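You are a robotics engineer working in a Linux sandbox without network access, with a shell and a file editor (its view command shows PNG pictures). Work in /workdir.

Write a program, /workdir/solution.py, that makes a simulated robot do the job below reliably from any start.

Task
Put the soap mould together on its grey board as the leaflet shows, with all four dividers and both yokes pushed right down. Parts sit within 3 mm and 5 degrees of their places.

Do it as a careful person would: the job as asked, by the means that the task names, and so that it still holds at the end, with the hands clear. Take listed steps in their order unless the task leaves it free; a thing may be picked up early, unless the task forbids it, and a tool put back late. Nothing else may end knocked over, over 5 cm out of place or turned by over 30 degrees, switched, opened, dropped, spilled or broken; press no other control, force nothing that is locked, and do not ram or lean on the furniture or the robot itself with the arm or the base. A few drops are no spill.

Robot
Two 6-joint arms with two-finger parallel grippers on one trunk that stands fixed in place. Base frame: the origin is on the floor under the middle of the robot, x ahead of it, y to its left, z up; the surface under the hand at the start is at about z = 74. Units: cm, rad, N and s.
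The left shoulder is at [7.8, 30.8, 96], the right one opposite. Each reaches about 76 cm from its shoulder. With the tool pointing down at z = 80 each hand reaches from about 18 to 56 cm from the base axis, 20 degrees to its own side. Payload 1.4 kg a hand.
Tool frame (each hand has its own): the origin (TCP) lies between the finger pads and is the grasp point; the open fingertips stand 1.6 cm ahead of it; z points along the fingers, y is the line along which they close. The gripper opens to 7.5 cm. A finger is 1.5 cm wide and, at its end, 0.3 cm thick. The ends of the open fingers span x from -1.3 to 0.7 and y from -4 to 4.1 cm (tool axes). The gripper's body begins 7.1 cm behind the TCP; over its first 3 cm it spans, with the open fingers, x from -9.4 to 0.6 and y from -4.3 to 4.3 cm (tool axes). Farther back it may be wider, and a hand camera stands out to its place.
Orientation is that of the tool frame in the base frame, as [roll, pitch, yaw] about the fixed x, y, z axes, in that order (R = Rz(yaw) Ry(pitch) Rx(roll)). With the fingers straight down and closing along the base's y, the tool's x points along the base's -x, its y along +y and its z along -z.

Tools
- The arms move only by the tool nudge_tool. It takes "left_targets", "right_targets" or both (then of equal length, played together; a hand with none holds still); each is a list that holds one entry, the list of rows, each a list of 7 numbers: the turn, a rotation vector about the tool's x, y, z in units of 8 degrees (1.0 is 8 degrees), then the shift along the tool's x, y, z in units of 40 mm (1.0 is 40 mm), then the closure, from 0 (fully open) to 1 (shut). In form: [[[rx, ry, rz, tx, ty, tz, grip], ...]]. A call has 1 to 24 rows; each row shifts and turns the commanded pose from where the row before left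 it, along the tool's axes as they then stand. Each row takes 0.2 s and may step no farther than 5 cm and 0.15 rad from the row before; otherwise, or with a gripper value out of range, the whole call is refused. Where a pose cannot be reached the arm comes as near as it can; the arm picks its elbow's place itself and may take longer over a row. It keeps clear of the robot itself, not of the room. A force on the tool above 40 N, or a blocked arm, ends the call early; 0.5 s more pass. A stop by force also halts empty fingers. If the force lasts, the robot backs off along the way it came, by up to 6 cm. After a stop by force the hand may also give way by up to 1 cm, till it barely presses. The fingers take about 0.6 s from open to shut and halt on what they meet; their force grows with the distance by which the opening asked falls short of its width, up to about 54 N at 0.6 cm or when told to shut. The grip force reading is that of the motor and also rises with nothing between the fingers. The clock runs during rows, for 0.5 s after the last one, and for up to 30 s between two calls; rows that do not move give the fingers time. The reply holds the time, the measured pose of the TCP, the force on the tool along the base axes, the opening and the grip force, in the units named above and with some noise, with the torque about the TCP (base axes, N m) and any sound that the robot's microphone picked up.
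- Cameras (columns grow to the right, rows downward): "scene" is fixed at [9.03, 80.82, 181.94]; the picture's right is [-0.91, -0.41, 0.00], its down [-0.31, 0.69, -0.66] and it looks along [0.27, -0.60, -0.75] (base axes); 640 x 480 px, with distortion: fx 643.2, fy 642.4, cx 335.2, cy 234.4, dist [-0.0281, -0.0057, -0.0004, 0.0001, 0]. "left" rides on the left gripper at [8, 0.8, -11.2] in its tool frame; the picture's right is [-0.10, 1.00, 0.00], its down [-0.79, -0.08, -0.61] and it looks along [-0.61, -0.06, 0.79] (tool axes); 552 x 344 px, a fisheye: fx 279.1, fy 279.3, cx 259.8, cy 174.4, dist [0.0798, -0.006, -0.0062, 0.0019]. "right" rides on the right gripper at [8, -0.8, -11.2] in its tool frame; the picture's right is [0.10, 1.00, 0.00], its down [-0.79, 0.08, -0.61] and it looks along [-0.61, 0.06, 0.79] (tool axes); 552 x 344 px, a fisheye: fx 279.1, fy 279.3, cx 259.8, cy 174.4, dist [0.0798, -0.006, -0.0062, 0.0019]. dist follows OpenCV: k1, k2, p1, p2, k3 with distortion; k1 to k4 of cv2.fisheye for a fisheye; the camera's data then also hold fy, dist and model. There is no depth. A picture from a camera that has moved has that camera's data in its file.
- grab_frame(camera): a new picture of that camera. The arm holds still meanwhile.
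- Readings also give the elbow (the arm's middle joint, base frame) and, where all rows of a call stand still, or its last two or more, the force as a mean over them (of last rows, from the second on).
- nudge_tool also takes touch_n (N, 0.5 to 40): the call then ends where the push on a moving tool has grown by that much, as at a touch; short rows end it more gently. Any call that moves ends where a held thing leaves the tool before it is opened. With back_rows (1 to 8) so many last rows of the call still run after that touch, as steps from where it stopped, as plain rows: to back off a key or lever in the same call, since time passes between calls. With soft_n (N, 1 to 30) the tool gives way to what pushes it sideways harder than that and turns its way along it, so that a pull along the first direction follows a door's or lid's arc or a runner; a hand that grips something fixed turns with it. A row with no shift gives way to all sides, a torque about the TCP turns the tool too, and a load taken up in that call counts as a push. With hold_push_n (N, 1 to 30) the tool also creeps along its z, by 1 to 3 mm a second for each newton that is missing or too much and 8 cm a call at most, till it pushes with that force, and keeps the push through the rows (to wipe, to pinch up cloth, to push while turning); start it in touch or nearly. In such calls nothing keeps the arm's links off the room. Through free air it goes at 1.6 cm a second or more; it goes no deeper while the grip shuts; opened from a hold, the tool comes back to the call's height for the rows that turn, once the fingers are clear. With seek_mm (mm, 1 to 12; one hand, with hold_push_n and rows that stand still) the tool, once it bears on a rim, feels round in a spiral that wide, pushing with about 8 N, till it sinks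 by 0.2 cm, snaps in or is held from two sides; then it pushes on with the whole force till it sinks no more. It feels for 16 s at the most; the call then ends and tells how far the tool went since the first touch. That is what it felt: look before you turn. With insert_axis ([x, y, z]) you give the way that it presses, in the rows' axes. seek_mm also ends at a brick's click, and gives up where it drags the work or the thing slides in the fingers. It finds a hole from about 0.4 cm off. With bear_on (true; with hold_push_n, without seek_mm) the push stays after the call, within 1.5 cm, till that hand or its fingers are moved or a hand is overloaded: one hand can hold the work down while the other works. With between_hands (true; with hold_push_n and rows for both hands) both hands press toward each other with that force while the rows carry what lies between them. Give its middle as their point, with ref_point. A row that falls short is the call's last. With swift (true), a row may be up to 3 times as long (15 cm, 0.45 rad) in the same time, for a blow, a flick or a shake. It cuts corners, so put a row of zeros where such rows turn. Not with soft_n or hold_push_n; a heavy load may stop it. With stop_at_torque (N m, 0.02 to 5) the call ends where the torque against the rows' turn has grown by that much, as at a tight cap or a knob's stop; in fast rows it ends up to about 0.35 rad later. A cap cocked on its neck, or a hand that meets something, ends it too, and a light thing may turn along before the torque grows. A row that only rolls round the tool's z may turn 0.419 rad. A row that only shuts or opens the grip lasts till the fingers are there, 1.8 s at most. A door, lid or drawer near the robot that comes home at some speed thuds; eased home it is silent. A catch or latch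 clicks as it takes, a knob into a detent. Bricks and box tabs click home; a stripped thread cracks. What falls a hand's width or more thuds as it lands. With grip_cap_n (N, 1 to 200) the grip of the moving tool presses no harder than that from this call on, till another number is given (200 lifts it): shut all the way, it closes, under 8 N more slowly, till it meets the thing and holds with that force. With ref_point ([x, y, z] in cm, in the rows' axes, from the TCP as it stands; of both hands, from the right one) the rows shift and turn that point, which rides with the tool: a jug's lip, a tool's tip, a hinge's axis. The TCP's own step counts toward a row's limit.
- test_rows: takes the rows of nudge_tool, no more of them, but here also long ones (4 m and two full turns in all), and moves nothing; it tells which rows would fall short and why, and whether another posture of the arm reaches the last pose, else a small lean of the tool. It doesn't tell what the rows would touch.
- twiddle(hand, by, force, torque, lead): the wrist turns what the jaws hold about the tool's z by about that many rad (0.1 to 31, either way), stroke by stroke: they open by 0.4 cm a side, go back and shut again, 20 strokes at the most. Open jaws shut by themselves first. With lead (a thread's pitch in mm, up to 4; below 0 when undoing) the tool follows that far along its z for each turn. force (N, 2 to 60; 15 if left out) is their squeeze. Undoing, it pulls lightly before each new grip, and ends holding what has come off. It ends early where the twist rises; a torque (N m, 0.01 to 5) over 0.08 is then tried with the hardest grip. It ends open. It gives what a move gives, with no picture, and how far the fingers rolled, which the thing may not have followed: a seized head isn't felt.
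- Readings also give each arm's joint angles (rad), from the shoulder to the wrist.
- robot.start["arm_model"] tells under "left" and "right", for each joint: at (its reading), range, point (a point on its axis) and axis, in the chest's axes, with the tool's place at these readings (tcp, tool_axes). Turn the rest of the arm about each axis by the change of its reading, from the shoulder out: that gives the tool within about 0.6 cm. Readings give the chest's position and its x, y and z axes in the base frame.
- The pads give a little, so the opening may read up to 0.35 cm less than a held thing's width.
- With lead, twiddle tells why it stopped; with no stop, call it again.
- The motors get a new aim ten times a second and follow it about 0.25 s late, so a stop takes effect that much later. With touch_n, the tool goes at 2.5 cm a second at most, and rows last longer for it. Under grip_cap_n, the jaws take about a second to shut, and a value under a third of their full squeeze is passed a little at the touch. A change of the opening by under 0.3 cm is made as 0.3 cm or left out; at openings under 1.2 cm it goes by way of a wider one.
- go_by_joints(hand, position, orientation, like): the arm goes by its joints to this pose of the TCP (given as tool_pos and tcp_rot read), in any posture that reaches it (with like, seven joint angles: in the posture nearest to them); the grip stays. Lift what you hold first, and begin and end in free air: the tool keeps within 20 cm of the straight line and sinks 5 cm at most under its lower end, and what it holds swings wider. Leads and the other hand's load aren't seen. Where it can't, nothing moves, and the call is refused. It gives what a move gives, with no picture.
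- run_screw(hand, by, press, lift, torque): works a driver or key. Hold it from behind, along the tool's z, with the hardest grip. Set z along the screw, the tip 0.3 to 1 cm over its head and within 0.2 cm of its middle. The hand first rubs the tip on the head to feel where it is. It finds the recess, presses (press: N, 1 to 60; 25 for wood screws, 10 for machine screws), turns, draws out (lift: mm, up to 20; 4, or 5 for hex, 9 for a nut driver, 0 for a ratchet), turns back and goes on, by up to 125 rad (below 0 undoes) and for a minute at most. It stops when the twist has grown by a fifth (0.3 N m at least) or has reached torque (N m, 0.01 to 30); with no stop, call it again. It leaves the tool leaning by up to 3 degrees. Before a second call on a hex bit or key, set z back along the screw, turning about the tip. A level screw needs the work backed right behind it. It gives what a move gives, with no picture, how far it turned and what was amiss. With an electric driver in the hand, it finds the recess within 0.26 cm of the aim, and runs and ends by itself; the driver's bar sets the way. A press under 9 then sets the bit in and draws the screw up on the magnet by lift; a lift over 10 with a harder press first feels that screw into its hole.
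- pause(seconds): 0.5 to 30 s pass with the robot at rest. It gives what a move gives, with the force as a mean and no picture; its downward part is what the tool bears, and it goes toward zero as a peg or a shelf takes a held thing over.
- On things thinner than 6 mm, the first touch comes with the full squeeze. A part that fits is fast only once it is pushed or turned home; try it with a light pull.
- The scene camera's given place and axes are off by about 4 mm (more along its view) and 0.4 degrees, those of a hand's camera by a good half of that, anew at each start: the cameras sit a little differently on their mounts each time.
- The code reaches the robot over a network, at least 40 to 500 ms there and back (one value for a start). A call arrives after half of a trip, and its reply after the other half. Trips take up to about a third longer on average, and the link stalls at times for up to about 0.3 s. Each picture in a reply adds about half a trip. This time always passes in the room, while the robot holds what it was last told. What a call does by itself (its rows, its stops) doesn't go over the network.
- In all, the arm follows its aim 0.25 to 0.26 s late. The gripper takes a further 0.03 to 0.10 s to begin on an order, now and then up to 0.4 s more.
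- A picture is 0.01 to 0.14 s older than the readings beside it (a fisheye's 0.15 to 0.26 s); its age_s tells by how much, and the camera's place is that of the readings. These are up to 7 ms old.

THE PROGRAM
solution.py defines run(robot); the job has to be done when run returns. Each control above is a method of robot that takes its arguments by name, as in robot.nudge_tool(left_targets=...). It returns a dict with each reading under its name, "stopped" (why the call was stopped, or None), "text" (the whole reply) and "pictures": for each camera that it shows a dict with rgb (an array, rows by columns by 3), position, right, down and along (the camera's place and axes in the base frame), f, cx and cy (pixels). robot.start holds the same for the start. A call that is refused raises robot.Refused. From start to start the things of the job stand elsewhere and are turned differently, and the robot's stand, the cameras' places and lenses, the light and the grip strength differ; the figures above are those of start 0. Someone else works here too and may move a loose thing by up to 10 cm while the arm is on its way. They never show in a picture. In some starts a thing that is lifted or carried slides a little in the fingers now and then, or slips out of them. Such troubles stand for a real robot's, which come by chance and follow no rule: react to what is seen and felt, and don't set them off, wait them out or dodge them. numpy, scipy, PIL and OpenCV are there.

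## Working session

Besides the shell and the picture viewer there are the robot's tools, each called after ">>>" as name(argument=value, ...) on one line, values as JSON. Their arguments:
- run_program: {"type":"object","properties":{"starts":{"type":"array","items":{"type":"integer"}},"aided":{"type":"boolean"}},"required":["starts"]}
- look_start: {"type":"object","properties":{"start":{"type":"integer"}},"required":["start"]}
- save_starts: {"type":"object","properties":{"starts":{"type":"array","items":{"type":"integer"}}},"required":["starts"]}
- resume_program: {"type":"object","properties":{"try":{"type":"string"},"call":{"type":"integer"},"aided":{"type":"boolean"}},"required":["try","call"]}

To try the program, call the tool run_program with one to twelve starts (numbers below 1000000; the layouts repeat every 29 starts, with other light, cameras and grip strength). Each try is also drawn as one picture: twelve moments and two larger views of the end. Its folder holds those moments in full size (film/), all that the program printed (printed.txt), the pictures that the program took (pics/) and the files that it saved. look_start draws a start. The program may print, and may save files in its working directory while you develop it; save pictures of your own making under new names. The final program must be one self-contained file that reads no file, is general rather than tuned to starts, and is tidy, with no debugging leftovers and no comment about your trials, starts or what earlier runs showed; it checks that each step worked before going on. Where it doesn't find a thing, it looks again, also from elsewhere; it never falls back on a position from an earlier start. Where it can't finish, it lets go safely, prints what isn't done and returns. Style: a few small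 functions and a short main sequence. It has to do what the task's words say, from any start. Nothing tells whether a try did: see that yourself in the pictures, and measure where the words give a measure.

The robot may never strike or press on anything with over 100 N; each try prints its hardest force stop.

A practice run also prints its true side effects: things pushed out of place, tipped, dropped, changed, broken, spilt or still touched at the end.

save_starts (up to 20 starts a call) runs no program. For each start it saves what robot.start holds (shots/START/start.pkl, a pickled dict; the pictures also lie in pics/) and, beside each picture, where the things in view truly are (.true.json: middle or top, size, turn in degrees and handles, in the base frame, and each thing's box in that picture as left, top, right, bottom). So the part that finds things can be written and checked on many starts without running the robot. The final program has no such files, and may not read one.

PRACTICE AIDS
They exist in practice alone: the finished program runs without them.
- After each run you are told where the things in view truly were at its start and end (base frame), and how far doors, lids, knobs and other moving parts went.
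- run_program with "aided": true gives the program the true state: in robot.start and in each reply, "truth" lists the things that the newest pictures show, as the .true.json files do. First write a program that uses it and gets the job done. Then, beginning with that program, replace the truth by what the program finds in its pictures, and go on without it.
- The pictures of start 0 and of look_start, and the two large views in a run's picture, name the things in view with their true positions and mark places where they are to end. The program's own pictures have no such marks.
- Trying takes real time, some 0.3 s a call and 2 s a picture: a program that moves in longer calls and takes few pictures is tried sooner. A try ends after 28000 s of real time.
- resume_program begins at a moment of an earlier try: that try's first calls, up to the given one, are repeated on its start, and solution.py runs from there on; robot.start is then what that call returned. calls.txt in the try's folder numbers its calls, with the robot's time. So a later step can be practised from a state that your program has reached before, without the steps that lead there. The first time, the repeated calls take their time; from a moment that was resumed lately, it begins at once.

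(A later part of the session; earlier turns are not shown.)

```bash
cd /workdir; cat m/a_geometry.py m/b_vision.py m/c_belief.py
```

```text
"""Puts the soap mould together on its board.

The hand cameras find the board and the parts. Every picture also corrects a model of the arm
that took it, so that a held part can be set over its place to a fraction of a millimetre.
Lengths are in cm. World axes are the board's: x along it, y away from the robot, z up from the table.
"""
from collections import namedtuple
from itertools import permutations, product

import cv2
import numpy as np
from scipy import ndimage
from scipy.linalg import block_diag
from scipy.spatial.transform import Rotation

inv = np.linalg.inv
DEG = np.pi / 180
X, Y, Z = 0, 1, 2


class Trouble(Exception):
    """A step did not work out."""


# ---------------------------------------------------------------- poses (all may be stacked)

def shift(*xyz):
    T = np.tile(np.eye(4), np.broadcast(*xyz).shape + (1, 1))
    T[..., X, 3], T[..., Y, 3], T[..., Z, 3] = xyz
    return T


def about(axis, angle):
    T = np.tile(np.eye(4), np.shape(angle) + (1, 1))
    i, j = (axis + 1) % 3, (axis + 2) % 3
    T[..., i, i] = T[..., j, j] = np.cos(angle)
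    T[..., j, i], T[..., i, j] = np.sin(angle), -np.sin(angle)
    return T


def twist(v):
    """The pose with shift v[:3] and rotation vector v[3:]."""
    T = shift(v[..., 0], v[..., 1], v[..., 2])
    T[..., :3, :3] = Rotation.from_rotvec(v[..., 3:]).as_matrix()
    return T


def untwist(T):
    return np.concatenate([T[..., :3, 3], Rotation.from_matrix(T[..., :3, :3]).as_rotvec()], -1)


def flat(x, y, yaw, z=0.):
    return shift(x, y, z) @ about(Z, yaw)


def heading(T):
    return np.arctan2(T[..., Y, X], T[..., X, X])


def put(T, points):
    return points @ np.swapaxes(T[..., :3, :3], -1, -2) + T[..., None, :3, 3]


def length(v):
    return np.linalg.norm(v, axis=-1)


# ---------------------------------------------------------------- the arm, from its shoulder
# Joints: swing, shoulder, elbow, wrist pitch, wrist roll, tool turn.

SHOULDERS = {'right': (6, -30, 0), 'left': (6, 30, 0)}
UPPER_ARM, FOREARM, WRIST = 26.4, np.hypot(24.5, 6), 7.4
ELBOW_BEND = np.arctan2(6, 24.5)
DOWN = about(Y, np.pi)
FLANGE = DOWN @ shift(4.4, 0, 16.63)
LOWEST = np.array([-2.4, -1.4, .35, -1.5, -1.45, -2.02])
HIGHEST = np.array([2.4, 1.9, 2.9, 1.5, 1.45, 2.02])


def wrist_pose(q):
    upper, fore, pitch = q[..., 1], q[..., 1] + q[..., 2] - ELBOW_BEND, q[..., 1:4].sum(-1) - np.pi
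    out = 2 + UPPER_ARM * np.sin(upper) + FOREARM * np.sin(fore) - WRIST * np.sin(pitch)
    up = UPPER_ARM * np.cos(upper) + FOREARM * np.cos(fore) - WRIST * np.cos(pitch)
    return about(Z, q[..., 0]) @ shift(out, 0, up) @ about(Y, pitch)


def forward(q):
    return wrist_pose(q) @ about(X, q[..., 4]) @ about(Z, q[..., 5]) @ FLANGE


def backward(T, stretch=1):
    """The joint angles for a tool pose; NaN where it is too far away."""
    T = T @ inv(FLANGE)
    swing = np.arctan2(T[..., Y, 3], T[..., X, 3])
    M = about(Z, -swing) @ T
    pitch = np.arctan2(M[..., X, Z], M[..., Z, Z])
    out, up = M[..., X, 3] - 2 + WRIST * np.sin(pitch), M[..., Z, 3] + WRIST * np.cos(pitch)
    cosine = (out**2 + up**2 - UPPER_ARM**2 - FOREARM**2) / (2 * UPPER_ARM * FOREARM)
    bend = np.arccos(np.where(abs(cosine) <= stretch, np.clip(cosine, -1, 1), np.nan))
    upper = np.arctan2(out, up) - np.arctan2(FOREARM * np.sin(bend), UPPER_ARM + FOREARM * np.cos(bend))
    elbow = bend + ELBOW_BEND
    roll, turn = -np.arcsin(np.clip(M[..., Y, Z], -1, 1)), np.arctan2(M[..., Y, X], M[..., Y, Y])
    return np.stack([swing, upper, elbow, pitch - upper - elbow + np.pi, roll, turn], -1)


def slack(q):
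    """How far the nearest joint is from the end of its range (below zero: out of reach)."""
    return np.nan_to_num(np.minimum(q - LOWEST, HIGHEST - q).min(-1), nan=-1)


# A finger in slices: (z, lowest x, thickness); it reaches to x = 0.6 throughout.
FINGER = np.array([(1.6, -.7, .38), (0, -1.8, .66), (-1, -2.5, .86), (-3, -4, 1.68),
                   (-5, -6.2, 2.55), (-6, -9.4, 2.7), (-7.5, -9.4, 2.7)])
WIDE = 7.5


# ---------------------------------------------------------------- the things

TABLE, GREY, WHITE, WOOD, RED, BLUE, BROWN = range(7)


class Shape:
    """A solid made of boxes (x0, x1, y0, y1, z0, z1), each mirrored along x. Grooves face +y."""

    def __init__(self, name, colour, *boxes):
        self.name, self.colour = name, colour
        boxes = [b for x0, x1, *rest in boxes
                 for b in ([(-x1, x1, *rest)] if x0 == 0 else [(x0, x1, *rest), (-x1, -x0, *rest)])]
        self.boxes = np.array(boxes, float).reshape(-1, 3, 2)
        self.bounds = np.stack([self.boxes[..., 0].min(0), self.boxes[..., 1].max(0)], -1)
        self.half_length, self.half_width, self.height = self.bounds[:, 1]
        self.points, self.tangents = self.edges()

    def edges(self, step=.25):
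        """Points along all edges, and the way each edge runs."""
        cuts = [np.unique(self.boxes[:, axis]) for axis in range(3)]
        cells = np.stack(np.meshgrid(*[(c[1:] + c[:-1]) / 2 for c in cuts], indexing='ij'), -1)[..., None, :]
        solid = np.pad(((cells > self.boxes[..., 0]) & (cells < self.boxes[..., 1])).all(-1).any(-1), 1)
        points, axes = [], []
        for a, b, c in (X, Y, Z), (Y, X, Z), (Z, X, Y):
            s = np.moveaxis(solid, a, 0)[1:-1]
            for i, j, k in np.argwhere(s[:, 1:, 1:] ^ s[:, :-1, 1:] ^ s[:, 1:, :-1] ^ s[:, :-1, :-1]):
                count = max(1, int((cuts[a][i + 1] - cuts[a][i]) / step))
                run = np.zeros((count, 3))
                run[:, a] = np.linspace(cuts[a][i], cuts[a][i + 1], 2 * count + 1)[1::2]
                run[:, b], run[:, c] = cuts[b][j], cuts[c][k]
                points.append(run)
                axes += [a] * count
        return np.vstack(points), np.eye(3)[axes]


BOARD = Shape('board', GREY, (0, 15.14, -8.98, 8.98, 0, 1.4),
              (0, 9.97, 7.74, 8.98, 1.4, 2.55), (0, 9.97, -8.98, -7.74, 1.4, 2.55),
              (14.12, 15.14, 5.83, 8.98, 1.4, 2.55), (14.12, 15.14, -8.98, -5.83, 1.4, 2.55))
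PLATE = Shape('plate', WHITE, (0, 8.98, -5.98, 5.98, 1.4, 2.18))
SIDE = Shape('side', WOOD, (0, 8.98, -.78, .78, 0, 5.49), (0, 11.32, -.78, .18, 0, 5.49),
             (10.57, 11.32, -.78, .78, 0, 5.49), (11.32, 13.99, -.78, .78, 0, 4.49), (13.09, 13.99, -.78, .78, 0, 5.49))
END = Shape('end', WOOD, (0, 6.535, -.675, .285, 0, 5.49), (.288, 6.535, -.675, .675, 0, 5.49))
LONG = Shape('long divider', WHITE, (0, 9.38, -.19, .19, 0, 2.21),
             (.28, 4.22, -.19, .19, 0, 4.49), (4.78, 9.38, -.19, .19, 0, 4.49))
CROSS = Shape('cross divider', BLUE, (0, 5.94, -.19, .19, 2.28, 4.49), (.275, 5.94, -.19, .19, 0, 4.49))
YOKE = Shape('yoke', RED, (0, 9.19, -.775, .775, 1.21, 2.98), (0, 5.96, -.775, .775, 0, 2.98),
             (7.75, 9.19, -.775, .775, 0, 2.98))

# Where the parts belong, in the leaflet's order.
SEATS = {SIDE: [flat(0, 6.875, np.pi, 1.4), flat(0, -6.875, 0, 1.4)],
         END: [flat(9.775, 0, 90 * DEG, 1.4), flat(-9.775, 0, -90 * DEG, 1.4)],
         LONG: [flat(0, 0, 0, 2.2)],
         CROSS: [flat(x, 0, 90 * DEG, 2.2) for x in (0, -4.5, 4.5)],
         YOKE: [flat(x, 0, 90 * DEG, 4.7) for x in (-12.2, 12.2)]}
GROOVED = SIDE, END
RACK_FLOOR = .6


# ---------------------------------------------------------------- pictures

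# Each colour as (log red/green, log blue/green, log brightness) beside the gripper's grey, and its spread.
HUES = np.array([[-.3, -.17, .75], [-.03, .05, .2], [0, -.03, 1.25], [.28, -.65, .7],
                 [.55, -.2, .1], [-1, .5, .4], [.4, -.38, 0]], np.float32)
SPREADS = np.array([[.1, .09, .45], [.07, .07, .35], [.07, .08, .35], [.1, .2, .5],
                    [.15, .12, .5], [.35, .2, .6], [.1, .12, .5]], np.float32)


def camera_pose(shot):
    T = shift(*shot['position'])
    T[:3, :3] = Rotation.from_matrix(np.column_stack([shot['right'], shot['down'], shot['along']])).as_matrix()
    return T


def sample(image, uv):
    """The image's values at these pixels (rows by columns by 2), zero outside."""
    uv = uv.astype(np.float32)
    return cv2.remap(image, uv[..., 0], uv[..., 1], cv2.INTER_LINEAR)


class Picture:
    """A hand camera's picture, with its colours told apart and the hand masked out."""

    def __init__(self, shot, arm):
        self.arm, self.q, self.pose = arm, arm.q, None
        self.rgb = shot['rgb'].astype(np.float32)
        self.focus, self.centre = np.array([shot['f'], shot['fy']]), np.array([shot['cx'], shot['cy']])
        self.bulge = [*shot['dist'][::-1], 1]
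        smooth = cv2.GaussianBlur(self.rgb, (0, 0), .6) + 2
        r, g, b = np.moveaxis(np.log(smooth / np.median(smooth[305:335, 200:330], (0, 1))), -1, 0)
        self.tone = np.stack([r - g, b - g, g], -1)
        odds = np.array([np.exp(-.5 * (((self.tone - h) / s)**2).sum(-1)) for h, s in zip(HUES, SPREADS)])
        self.clear = self.beside_hand(inv(arm.mount), arm.opening)
        self.colours = odds / (odds.sum(0) + 1e-3) * self.clear

    def pixels(self, points):
        aside = np.sqrt(points[..., X]**2 + points[..., Y]**2) + 1e-9
        angle = np.minimum(np.arctan2(aside, points[..., Z]), 1.4)
        return points[..., :2] * (angle * np.polyval(self.bulge, angle**2) / aside)[..., None] * self.focus + self.centre

    def rays(self, uv):
        xy = (uv - self.centre) / self.focus
        angle = radius = length(xy)[..., None] + 1e-9
        for _ in range(6):
            angle = radius / np.polyval(self.bulge, angle**2)
        return np.concatenate([xy * np.sin(angle) / radius, np.cos(angle)], -1)

    def beside_hand(self, tool, opening):
        solids = [list(product((-9.4, .6), np.linspace(-5, 5, 5), (-5.7, -11)))]
        for side, i in product((-1, 1), range(len(FINGER) - 1)):
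            solids.append([(x, side * (opening / 2 + y), z)
                           for z, x0, thick in FINGER[i:i + 2] for x in (x0, .6) for y in (0, thick)])
        clear = np.pad(np.ones(np.array(self.rgb.shape[:2]) - 2, np.uint8), 1)
        for corners in solids:
            cv2.fillConvexPoly(clear, cv2.convexHull(self.pixels(put(tool, np.array(corners))).astype(np.int32)), 0)
        return (ndimage.distance_transform_edt(clear) > 6).astype(np.float32)

    def at(self, image, points):
        """The values of one of this picture's layers where it shows these world points."""
        return sample(image, self.pixels(put(inv(self.pose), points)))


def cast(rays, scene):
    """For each ray from the camera: the distance to what it hits, that thing's index and a number for the face."""
    depth, thing, face = np.full(len(rays), 1e3), np.full(len(rays), -1), np.zeros(len(rays), int)
    for index, (shape, pose) in enumerate(scene):
        eye, ways = inv(pose)[:3, 3], rays @ pose[:3, :3] + 1e-12
        a, b = (shape.bounds[:, 0] - eye) / ways, (shape.bounds[:, 1] - eye) / ways
        near = np.flatnonzero(np.minimum(a, b).max(1) < np.maximum(a, b).min(1))
        for box in shape.boxes:
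            a, b = (box[:, 0] - eye) / ways[near], (box[:, 1] - eye) / ways[near]
            enter, axis = np.minimum(a, b).max(1), np.minimum(a, b).argmax(1)
            hit = (enter > 0) & (enter < np.maximum(a, b).min(1)) & (enter < depth[near])
            i, enter, axis = near[hit], enter[hit], axis[hit]
            depth[i], thing[i] = enter, index
            face[i] = 10000 * index + axis + 3 * np.round(50 * (eye[axis] + enter * ways[i, axis]))
    return depth, thing, face


class Edges:
    """The edge points of a scene (shapes, posed in camera axes) that a picture should show."""

    def __init__(self, picture, scene, wanted):
        owner = np.concatenate([np.full(len(scene[i][0].points), i) for i in wanted])
        own = np.vstack([scene[i][0].points for i in wanted])
        spots = np.vstack([put(scene[i][1], scene[i][0].points) for i in wanted])
        ways = np.vstack([scene[i][0].tangents @ scene[i][1][:3, :3].T for i in wanted])
        uv = picture.pixels(spots)
        along = picture.pixels(spots + .01 * ways) - uv
        normal = along[:, ::-1] * [1, -1] / (length(along)[:, None] + 1e-9)
        keep = np.flatnonzero((sample(picture.clear, uv[None])[0] > .99) & (length(spots) < 60))
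        keep = keep[cast(spots[keep] / length(spots[keep])[:, None], scene)[0] > length(spots[keep]) - .03]
        beside = uv[keep, None] + normal[keep, None] * np.array([-2.2, -.15, .15, 2.2])[:, None]
        _, thing, face = cast(picture.rays(beside).reshape(-1, 3), scene)
        face, colour = face.reshape(-1, 4), np.array([s.colour for s, _ in scene] + [TABLE])[thing].reshape(-1, 4)
        self.crisp, self.outline = [(v[:, 0] == v[:, 1]) & (v[:, 1] != v[:, 2]) & (v[:, 2] == v[:, 3])
                                    for v in (face, colour)]
        self.owner, self.points, self.uv, self.normal = owner[keep], own[keep], uv[keep], normal[keep]
        self.sides = colour[:, 1:3]
        self.weight = np.minimum(1, length(along[keep]) * 8)

    def find(self, picture, reach):
        """How far along its normal each point's edge really lies, and the weight of that finding."""
        if not len(self.uv):
            return np.zeros(0), np.zeros(0)
        step = .5 if reach > 3 else .25
        pad, row = int(2 / step), np.arange(len(self.uv))
        ticks = np.arange(-reach - 2, reach + 2.01, step)
        lines = self.uv[:, None] + self.normal[:, None] * ticks[:, None]
        colours = np.array([sample(layer, lines) for layer in picture.colours])
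        lead = colours[self.sides[:, 0], row] - colours[self.sides[:, 1], row]
        change, ticks = lead[:, :-2 * pad] - lead[:, 2 * pad:], ticks[pad:-pad]
        nearness = np.exp(-.5 * (ticks / reach)**2) * (sample(picture.clear, lines)[:, pad:-pad] > .5)
        if reach > 3:
            best = (change * nearness).argmax(1)
            return ticks[best], self.weight * self.outline * ((change * nearness)[row, best] > .5)
        along = self.normal[:, None, ::-1] * [1, -1]
        shade = sum(sample(picture.rgb, lines + k * along) for k in (-1, 0, 1)) / 3
        slope = length(shade[:, pad + 3:3 - pad] - shade[:, pad - 3:-3 - pad])
        best = (slope * nearness).argmax(1)
        peak = slope[row, best]
        crest = np.maximum(slope - .6 * peak[:, None], 0) * (abs(ticks - ticks[best, None]) < 1.6)
        found = (self.crisp & (peak > 9) & (abs(ticks[best]) < reach)
                 & ((self.sides[:, 0] == self.sides[:, 1]) | (change[row, best] > .2)))
        return crest @ ticks / (crest.sum(1) + 1e-9), self.weight * found * np.minimum(1, peak / 30)**2


# ---------------------------------------------------------------- what is known, and how well

def spread(cm, degrees):
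    """Standard deviations for a pose: three shifts and three turns."""
    return np.r_[np.broadcast_to(cm, 3), np.broadcast_to(degrees, 3) * DEG]


class Belief:
    """All unknown numbers with their covariance: a Kalman filter's state."""

    def __init__(self):
        self.x, self.P = np.zeros(0), np.zeros((0, 0))

    def add(self, sigma):
        self.x, self.P = np.r_[self.x, 0 * sigma], block_diag(self.P, np.diag(sigma**2))
        return np.arange(len(self.x) - len(sigma), len(self.x))

    def fade(self, at, sigma, keep=0.):
        self.x[at] *= keep
        self.P[at] *= keep
        self.P[:, at] *= keep
        self.loosen(at, sigma * np.sqrt(1 - keep**2))

    def loosen(self, at, sigma):
        self.P[at, at] += sigma**2


class Thing:
    """A body whose pose the pictures refine. While an arm holds it, that pose is in the tool's axes."""

    def __init__(self, belief, shape, pose, sigma):
        self.belief, self.shape, self.at = belief, shape, belief.add(sigma)
        self.origin, self.holder, self.seat = pose, None, None
        self.shown, self.match, self.failed = 0, 0., 0.

    def reset(self, pose, sigma, holder=None):
        self.origin, self.holder = pose, holder
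        self.belief.fade(self.at, sigma)

    def loosen(self, sigma):
        self.belief.loosen(self.at, sigma)

    def own_pose(self, x=None):
        change = twist((self.belief.x if x is None else x)[..., self.at])
        return change @ self.origin if self.holder else self.origin @ change

    def pose(self, x=None):
        return self.holder.tool(x=x) @ self.own_pose(x) if self.holder else self.own_pose(x)


STANDING = spread((.5, .5, .02), (.2, .1, 3))
FIXED = spread(1e-3, 1e-3)


def findings(picture, scene, wanted, reach):
    """Edge points as lines in the picture: owner, own coordinates, line normal, line offset, weight."""
    edges = Edges(picture, scene, wanted)
    offset, weight = edges.find(picture, reach)
    return edges, (edges.owner, edges.points, edges.normal, (edges.normal * edges.uv).sum(1) + offset, weight)


def misses(picture, poses, lines):
    """How many pixels each point lies off its line, and how that changes with the pose matrix of its owner."""
    owner, points, normal, offset, _ = lines
    points = np.c_[points, np.ones(len(points))]
    spots = np.einsum('nij,nj->ni', poses[owner, :3], points)
    across = (picture.pixels(spots + 1e-4 * np.eye(4, 3, -1)[:, None]) * normal).sum(-1)
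    return across[0] - offset, (((across[1:] - across[0]).T / 1e-4)[:, :, None] * points[:, None]).reshape(-1, 12)


def adjust(picture, poses_for, x, prior, lines, scale):
    """Robust Gauss-Newton steps that bring the edge points onto their lines. Gives the state and its information."""
    mean, information = prior
    for _ in range(3):
        poses = poses_for(x + 1e-5 * np.eye(len(x) + 1, len(x), -1))
        slopes = (poses[:, 1:, :3] - poses[:, :1, :3]).reshape(len(poses), len(x), 12) / 1e-5
        miss, gain = misses(picture, poses[:, 0], lines)
        J = np.zeros((len(miss), len(x)))
        for i in np.unique(lines[0]):
            J[lines[0] == i] = gain[lines[0] == i] @ slopes[i].T
        weight = lines[-1] / (1 + (miss / scale)**2)**2 / max(2 * scale, 1)**2
        H = information + J.T @ (J * weight[:, None])
        x = x - np.linalg.solve(H, information @ (x - mean) + J.T @ (weight * miss))
    return x, H


def fit(picture, shapes, poses_for, x, prior, wanted, reach):
    """Fits the state to a picture, from coarse to fine. Also gives, by shape, the edge points due and the share found."""
    for reach in [r for r in (30, 20, 12, 6, 3) if r <= reach] + [2, 2]:
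        edges, lines = findings(picture, list(zip(shapes, poses_for(x))), wanted, reach)
        x, H = adjust(picture, poses_for, x, prior, lines, reach / (2.5 if reach > 3 else 4))
    good = (abs(misses(picture, poses_for(x), lines)[0]) < .8) & (lines[-1] > 0)
    due = np.bincount(edges.owner, edges.crisp, len(shapes))
    return x, H, due, np.bincount(edges.owner, good, len(shapes)) / np.maximum(due, 1)
```

```bash
cd /workdir; cat m/d_arm.py m/e_search.py m/f_world.py
```

```text
# ---------------------------------------------------------------- an arm

FLEX = spread(.08, .2)
LAG = np.array([.3, .9, .6, .55, .52, .5]) * DEG  # how far friction keeps each moving joint behind its aim


class Arm:
    """Moves one arm, and maps its joint readings to where its tool truly is."""

    def __init__(self, robot, name, stand):
        self.robot, self.name, self.stand, self.belief = robot, name, stand, stand.belief
        self.shoulder = shift(*np.add(SHOULDERS[name], robot.start['chest position']))
        self.offsets = self.belief.add(np.full(6, 3 * DEG))
        self.sag = self.belief.add(np.array([.9, .3]) * DEG)
        self.footing = self.belief.add(spread(1, 1.2))
        self.mounting = self.belief.add(spread(.2, .25))
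        self.flex = self.belief.add(FLEX)
        self.read(robot.start)
        self.mount = inv(self.shoulder @ forward(self.q)) @ camera_pose(robot.start['pictures'][name])
        self.rest = backward(about(Z, 15 * DEG * (name == 'left')) @ shift(20, 0, 5) @ DOWN)
        self.aim, self.lead, self.q_seen = self.q, 0, self.q
        self.gap, self.load, self.tied = WIDE, None, False

    def root(self, x):
        return self.stand.pose(x) @ self.shoulder @ twist(x[..., self.footing])

    def errors(self, q, x):
        levers = FOREARM * np.sin(q[..., 1] + q[..., 2] - ELBOW_BEND), UPPER_ARM * np.sin(q[..., 1])
        sag = x[..., self.sag] * np.stack([sum(levers) / 40 - 1, levers[0] / 20 - 1], -1)
        return x[..., self.offsets] + sag @ np.eye(2, 6, 1)

    def tool(self, q=None, x=None):
        q, x = self.q if q is None else q, self.belief.x if x is None else x
        return self.root(x) @ forward(q + self.errors(q, x)) @ twist(x[..., self.flex])

    def camera(self, q, x):
        return self.tool(q, x) @ self.mount @ twist(x[..., self.mounting])

    def joints(self, tool):
        """The readings at which the tool truly has this pose."""
        x = self.belief.x
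        true = backward(inv(self.root(x)) @ tool @ inv(twist(x[self.flex])))
        return true - self.errors(true - self.errors(true, x), x)

    def read(self, reply):
        tool = shift(*reply[self.name + '_tool_pos'])
        tool[:3, :3] = Rotation.from_euler('xyz', reply[self.name + '_tcp_rot']).as_matrix()
        self.q, self.opening = backward(inv(self.shoulder) @ tool, 2), reply[self.name + '_gripper_width']

    def play(self, aims, **options):
        """Commands these joint angles, one a row."""
        for first in range(0, len(aims), 24):
            batch = np.vstack([self.aim, aims[first:first + 24]])
            steps = untwist(inv(forward(batch[:-1])) @ forward(batch[1:]))
            rows = np.c_[steps[:, 3:] / (8 * DEG), steps[:, :3] / 4, np.full(len(steps), 1 - self.gap / WIDE)]
            reply = self.robot.nudge_tool(**{self.name + '_targets': [rows.tolist()]}, **options)
            self.aim = batch[-1]
            self.read(reply)
            if reply['stopped'] or 'out of reach' in reply['text']:
                self.resume()
                raise Trouble(f'the {self.name} arm was stopped')

    def resume(self):
        """After a stop the commanded pose is unknown; an absolute move to where the tool is makes it known."""
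        self.aim, tool = self.q, self.shoulder @ forward(self.q)
        self.read(self.robot.go_by_joints(hand=self.name, position=tool[:3, 3].tolist(),
                                          orientation=Rotation.from_matrix(tool[:3, :3]).as_euler('xyz').tolist()))

    def follow(self, path, pace=3., free=True, **options):
        """Runs through these joint readings at this many cm a row, leading each joint by its lag.
        What the joints then miss in free air is taken partly as an error of the command."""
        aims, start = [self.aim], self.q
        for goal in path:
            way = np.clip((goal - start) / (.1 * DEG), -1, 1)
            self.lead = LAG * way + .5 * self.lead * (1 - abs(way))
            if abs(start + self.lead - aims[-1]).max() > .3 * DEG:
                aims.append(start + self.lead)
            aims.extend(stride(start + self.lead, goal + self.lead, pace))
            start = goal
        self.play(np.array(aims[1:]), **options)
        self.aim = self.aim + .4 * free * np.clip(self.q - start, -DEG, DEG)

    def glide(self, *tools, pace=1., **options):
        """Moves the tool through these poses along straight lines."""
        poses = [self.tool()]
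        for tool in tools:
            step = untwist(inv(poses[-1]) @ tool)
            poses.extend(poses[-1] @ twist(np.linspace(0, 1, int(length(step[:3]) / 1.2) + 2)[1:, None] * step))
        path = self.joints(np.array(poses[1:]))
        if slack(path).min() < -.03:
            raise Trouble(f'the {self.name} arm does not reach')
        self.follow(path, pace, **options)

    def rise(self, height):
        """Lifts the tool straight up, as far as it reaches."""
        tools = shift(0, 0, np.linspace(0, height, 21)) @ self.tool()
        self.glide(tools[max(0, np.cumprod(slack(self.joints(tools)) > .01).sum() - 1)])

    def set_gap(self, gap):
        self.gap = gap
        self.follow([self.q], free=False)

    def picture(self):
        self.read(self.robot.pause(seconds=.5))
        return Picture(self.robot.grab_frame(camera=self.name)['pictures'][self.name], self)

    def relax(self, q):
        """What a picture told about the arm's flex holds less the farther the arm has moved since."""
        self.belief.fade(self.flex, FLEX, np.exp(-length(q - self.q_seen) / .5 - .002))
        self.q_seen = q


def stride(start, goal, pace):
    """Joint angles from start (left out) to goal, at most this many cm (or 2 degrees for each cm) apart."""
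    fine = forward(np.linspace(start, goal, 9))
    steps = untwist(inv(fine[:-1]) @ fine[1:])
    count = np.ceil(8 * max(length(steps[:, :3]).max(), length(steps[:, 3:]).max() / (2 * DEG), 1e-6) / pace)
    return np.linspace(start, goal, int(count) + 1)[1:]


# ---------------------------------------------------------------- finding things

CELL = .25
TALLEST = 18.5  # of what stands on the table, the leaflet aside
CORNER = np.array([-66, -40])
GRID = np.stack(np.meshgrid(np.arange(-66, 66.1, CELL), np.arange(-40, 40.1, CELL), [0]), -1)[:, :, 0]


def rectangle(half_length, half_width, columns, rows):
    return np.array(list(product(np.linspace(-half_length, half_length, columns),
                                 np.linspace(-half_width, half_width, rows), [0])))


def mean_at(layer, cells, yaw, points):
    """The mean of a top-view layer over a pattern of points, turned by yaw and set on each of these cells."""
    return sample(layer, cells[:, None] + put(about(Z, yaw), points)[:, :2] / CELL).mean(1)


def best_poses(likely, rate, step, count):
    """The best-rated flat poses on the likely cells of the grid, a few cm apart."""
    cells, yaws, found = np.argwhere(likely)[:30000, ::-1], np.arange(0, 180, step) * DEG, []
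    scores = np.array([rate(cells, yaw) for yaw in yaws]) if len(cells) else np.zeros((0, 0))
    spots = cells * CELL + CORNER
    while scores.size and len(found) < count and scores.max() > 0:
        i, j = np.unravel_index(scores.argmax(), scores.shape)
        found.append(flat(*spots[j], yaws[i]))
        along, across = abs(put(inv(found[-1]), np.c_[spots, 0 * spots[:, 0]])[:, :2].T)
        scores[:, (along < 7) & (across < 1.5)] = 0
    return found


def spot_board(picture):
    """Where this picture, from its present pose, puts the board: a white plate in a grey frame. None if nowhere."""
    ahead = flat(*picture.pose[:2, 3], np.arctan2(*picture.pose[1::-1, Z]) - 90 * DEG, 2) @ shift(0, 25, 0)
    white, grey, green = [picture.at(picture.colours[c], put(ahead, GRID)) for c in (WHITE, GREY, TABLE)]
    plate, rim = rectangle(8.5, 5.5, 9, 7), rectangle(14, 8, 15, 9)
    rim = rim[(abs(rim[:, X]) > 9.5) | (abs(rim[:, Y]) > 6.5)]

    def rate(cells, yaw):
        return mean_at(white - grey - green, cells, yaw, plate) + mean_at(grey - white - green, cells, yaw, rim) - .6

    found = best_poses((cv2.blur(white, (25, 25)) > .3) & (GRID[..., :2] % 1 == 0).all(-1), rate, 4, 1)
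    return ahead @ found[0] @ shift(0, 0, -2) if found else None


def top_view(pictures, z, layer):
    """The mean of a layer over the pictures that show each grid point at this height."""
    total, count = 0, .3
    for picture in pictures:
        spots = put(inv(picture.pose), GRID[::4, ::4] + (0, 0, z))
        coarse = np.dstack([picture.pixels(spots), np.clip(3 - length(spots) / 20, 0, 1)]).astype(np.float32)
        fine = sample(coarse, GRID[..., :2] - CORNER)
        uv, weight = fine[..., :2], cv2.erode(sample(picture.clear, fine[..., :2]), None)[..., None] * fine[..., 2:]
        total, count = total + weight * np.atleast_3d(layer(picture, uv)), count + weight
    return total / count


def edge_tensor(picture, uv):
    view = sample(picture.rgb, uv)
    gx, gy = cv2.Scharr(view, -1, 1, 0) / 16, cv2.Scharr(view, -1, 0, 1) / 16
    xx, yy, xy = (gx * gx).sum(-1), (gy * gy).sum(-1), (gx * gy).sum(-1)
    return np.stack([xx, yy, xy], -1) / (xx + yy + 40**2)[..., None]


def spot_parts(pictures, shape, floor, taken):
    """Rated poses at which the pictures agree on an upright part's colour and on the edges of its top."""
    def colour(picture, uv):
        return sample(picture.colours[shape.colour] - picture.colours[TABLE], uv)

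    top = floor + shape.height
    body = sum(top_view(pictures, top - down, colour) for down in (.2, .4 * shape.height))[..., 0] / 2
    edges = top_view(pictures, top, edge_tensor)
    half, width = shape.half_length, shape.half_width
    patterns = rectangle(half - .3, width / 2, 15, 2), rectangle(half, width + 1.2, 9, 2), rectangle(half + 1, .1, 2, 2)

    def rate(cells, yaw):
        c, s = np.cos(yaw), np.sin(yaw)
        rims = mean_at(edges, cells, yaw, rectangle(half - .5, width, 15, 2)) @ (s * s, c * c, -2 * s * c)
        ends = mean_at(edges, cells, yaw, rectangle(half, width / 2, 2, 2)) @ (c * c, s * s, 2 * s * c)
        inside, flanks, tips = [mean_at(body, cells, yaw, points) for points in patterns]
        return inside - .3 * flanks - .15 * tips + rims + .4 * ends - .85

    likely = (body > .1) & (body > cv2.blur(body, (33, 33)) + .1) & ~taken
    return [shift(0, 0, floor) @ pose for pose in best_poses(likely, rate, 2, 3)]


def groove_side(pictures, part):
    """Above zero if the pictures show the part's grooves on its +y face, below zero if on the other."""
    shape, evidence = part.shape, 0
    middle, step, depth = (9.78, 1.15, .6) if shape is SIDE else (0, .8, .4)
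    for picture, x, side in product(pictures, {middle, -middle}, (1, -1)):
        eye = (inv(part.pose()) @ picture.pose)[:3, 3]
        spots = [(shape.half_width - depth / 2, 0)] + [(shape.half_width, z) for z in (.7, 1.5) if side * eye[Y] > 5]
        points = put(part.pose(), np.array([[(x + k * step, side * y, shape.height - z) for k in (-1, 0, 1)]
                                            for y, z in spots]))
        shade = np.log(picture.at(picture.rgb, points) + 5)
        contrast = np.minimum(length(shade[:, 1] - shade[:, 0]), length(shade[:, 1] - shade[:, 2]))
        weight = picture.at(picture.clear, points).min(1) * (20 / length(eye - (x, 0, shape.height)))**2
        evidence += side * np.minimum(contrast, .5) @ weight
    return evidence


def spot_leaflet(pictures):
    """The pose of the leaflet's foot, a long edge with table before it (-y) and paper behind; None if not seen."""
    paper = top_view(pictures, 0, lambda p, uv: sample(p.colours[WHITE] - p.colours[TABLE], uv))[..., 0]
    line = rectangle(20, 0, 21, 1)

    def rate(cells, yaw):
        yaw -= np.pi * (yaw > np.pi / 2)
        return mean_at(paper, cells, yaw, line + (0, .6, 0)) - mean_at(paper, cells, yaw, line - (0, .6, 0)) - .7

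    found = best_poses((abs(GRID[..., X]) < 15) & (abs(GRID[..., Y] - 17) < 7) & (GRID[..., X] % 1 == 0), rate, 1, 1)
    return found[0] @ about(Z, np.pi * (found[0][X, X] < 0)) if found else None


def footprints(things, margin, cells):
    covered = np.zeros(cells.shape[:2], bool)
    for thing in things:
        covered |= (abs(put(inv(thing.pose()), cells)[..., :2]) < thing.shape.bounds[:2, 1] + margin).all(-1)
    return covered


def carve(pictures, things):
    """For each square cm, how high something other than these things may stand there."""
    cells = GRID[::4, ::4]
    heights = np.full(cells.shape[:2], TALLEST)
    for picture in pictures:
        table = cv2.erode(picture.colours[TABLE], None)
        for z in 14, 11, 8, 5, 2.5, 0:
            heights[(picture.at(table, cells + (0, 0, z)) > .7) & (heights > z)] = z
    bare = ndimage.binary_opening(heights == 0, np.ones((3, 3)))
    rows, columns = np.nonzero(bare)
    heights[np.cumsum(bare, 0) == 0] = 0
    heights[footprints(things, 2.5, cells)] = 0
    heights = ndimage.grey_opening(heights, 2)
    heights[footprints([t for t in things if t.shape in (LONG, CROSS)], (-2.5, 2.5), cells)] = 2
    leaflet = spot_leaflet(pictures)
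    if leaflet is not None:
        along, behind = np.moveaxis(put(inv(leaflet), cells)[..., :2], -1, 0)
        heights = np.where((abs(along) < 22) & (behind > -.5), np.minimum(3.5 * behind + 1, 30), heights)
    heights[rows.max() + 2:] = heights[:, columns.max() + 2:] = heights[:, :columns.min()] = 99
    return heights


# ---------------------------------------------------------------- the table as the robot knows it

TABLE_HEIGHT = 74
BEAM = np.array([(-15, 14.5), (-45, 45), (80, 92)])
PARKED_HAND = np.array([(-10, 10), (-6, 6), (-30, 2)])
FIELD_X, FIELD_Y, FIELD_Z = np.arange(-66, 67), np.arange(-40, 41), np.arange(46)


def box_distance(points, box):
    outside = abs(points - box.mean(1)) - (box[:, 1] - box[:, 0]) / 2
    return length(np.maximum(outside, 0)) + np.minimum(outside.max(-1), 0)


class World:
    def __init__(self, robot):
        self.belief = Belief()
        self.stand = Thing(self.belief, None, shift(0, 0, -TABLE_HEIGHT), spread((3, 3, .3), (.01, .01, 5)))
        self.arms = [Arm(robot, name, self.stand) for name in SHOULDERS]
        self.board = [Thing(self.belief, shape, np.eye(4), FIXED) for shape in (BOARD, PLATE)]
        self.parts = []
        self.set_heights(np.full((len(FIELD_Y), len(FIELD_X)), TALLEST))

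    def set_heights(self, heights):
        """Takes the heights of all that isn't part of the job, and keeps the distance to it."""
        solid = FIELD_Z < heights.T[..., None]
        self.heights = heights
        self.field = ndimage.distance_transform_edt(~solid) - ndimage.distance_transform_edt(solid) - .5

    def distance(self, points, arm, ignore=()):
        """From each point to the nearest thing other than this arm and its load."""
        corner = FIELD_X[0], FIELD_Y[0], 0
        room = ndimage.map_coordinates(self.field, (points - corner).T, order=1, mode='nearest')
        boxes = [(self.stand.pose(), BEAM)] + [(a.tool(a.rest), PARKED_HAND) for a in self.arms if a is not arm]
        for pose, box in boxes:
            room = np.minimum(room, box_distance(put(inv(pose), points), box))
        low = points[:, Z] < 12
        boxes = [(np.eye(4), box) for thing in self.board for box in thing.shape.boxes]
        boxes += [(p.pose(), p.shape.bounds) for p in self.parts if not p.holder and p not in ignore]
        near = [box_distance(put(inv(pose), points[low]), box) for pose, box in boxes]
        room[low] = np.min(near + [room[low], points[low, Z]], 0)
        return room

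    def learn(self, picture, reach=12, trust=1., start=None):
        """Corrects the arm's model and the poses of all things in view. Tells whether the picture fitted."""
        things, belief, arm = self.board + self.parts, self.belief, picture.arm

        def poses_for(x):
            eye = inv(arm.camera(picture.q, x))
            return np.array([eye @ t.pose(x) for t in things])

        arm.relax(picture.q)
        known = inv(belief.P)
        x, H, due, match = fit(picture, [t.shape for t in things], poses_for, belief.x if start is None else start,
                               (belief.x, known), range(len(things)), reach)
        for thing, count, share in zip(things, due, match):
            thing.shown, thing.match = count, share
        fitted = due @ match > max(40, .35 * due.sum())
        if fitted:
            belief.x, belief.P = x, inv(known + trust * (H - known))
        picture.pose = arm.camera(picture.q, belief.x)
        return fitted

    def find_board(self, picture, first):
        """Ties an arm to the board by a picture that shows it. The first one sets the world's axes."""
        arm, start, origin = picture.arm, self.belief.x.copy(), self.stand.origin
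        picture.pose = arm.camera(picture.q, start)
        board = spot_board(picture)
        if board is None:
            return False
        away = board[:3, 3] - self.stand.pose()[:3, 3] if first else np.eye(3)[Y]
        board = board @ about(Z, np.pi * (board[:2, Y] @ away[:2] < 0))
        if first:
            self.stand.origin = inv(board) @ origin
        else:
            root = arm.root(start)
            start[arm.footing] = untwist(twist(start[arm.footing]) @ inv(root) @ inv(board) @ root)
        arm.tied = self.learn(picture, 30, .003, start)
        if not arm.tied:
            self.stand.origin = origin
        return arm.tied
```

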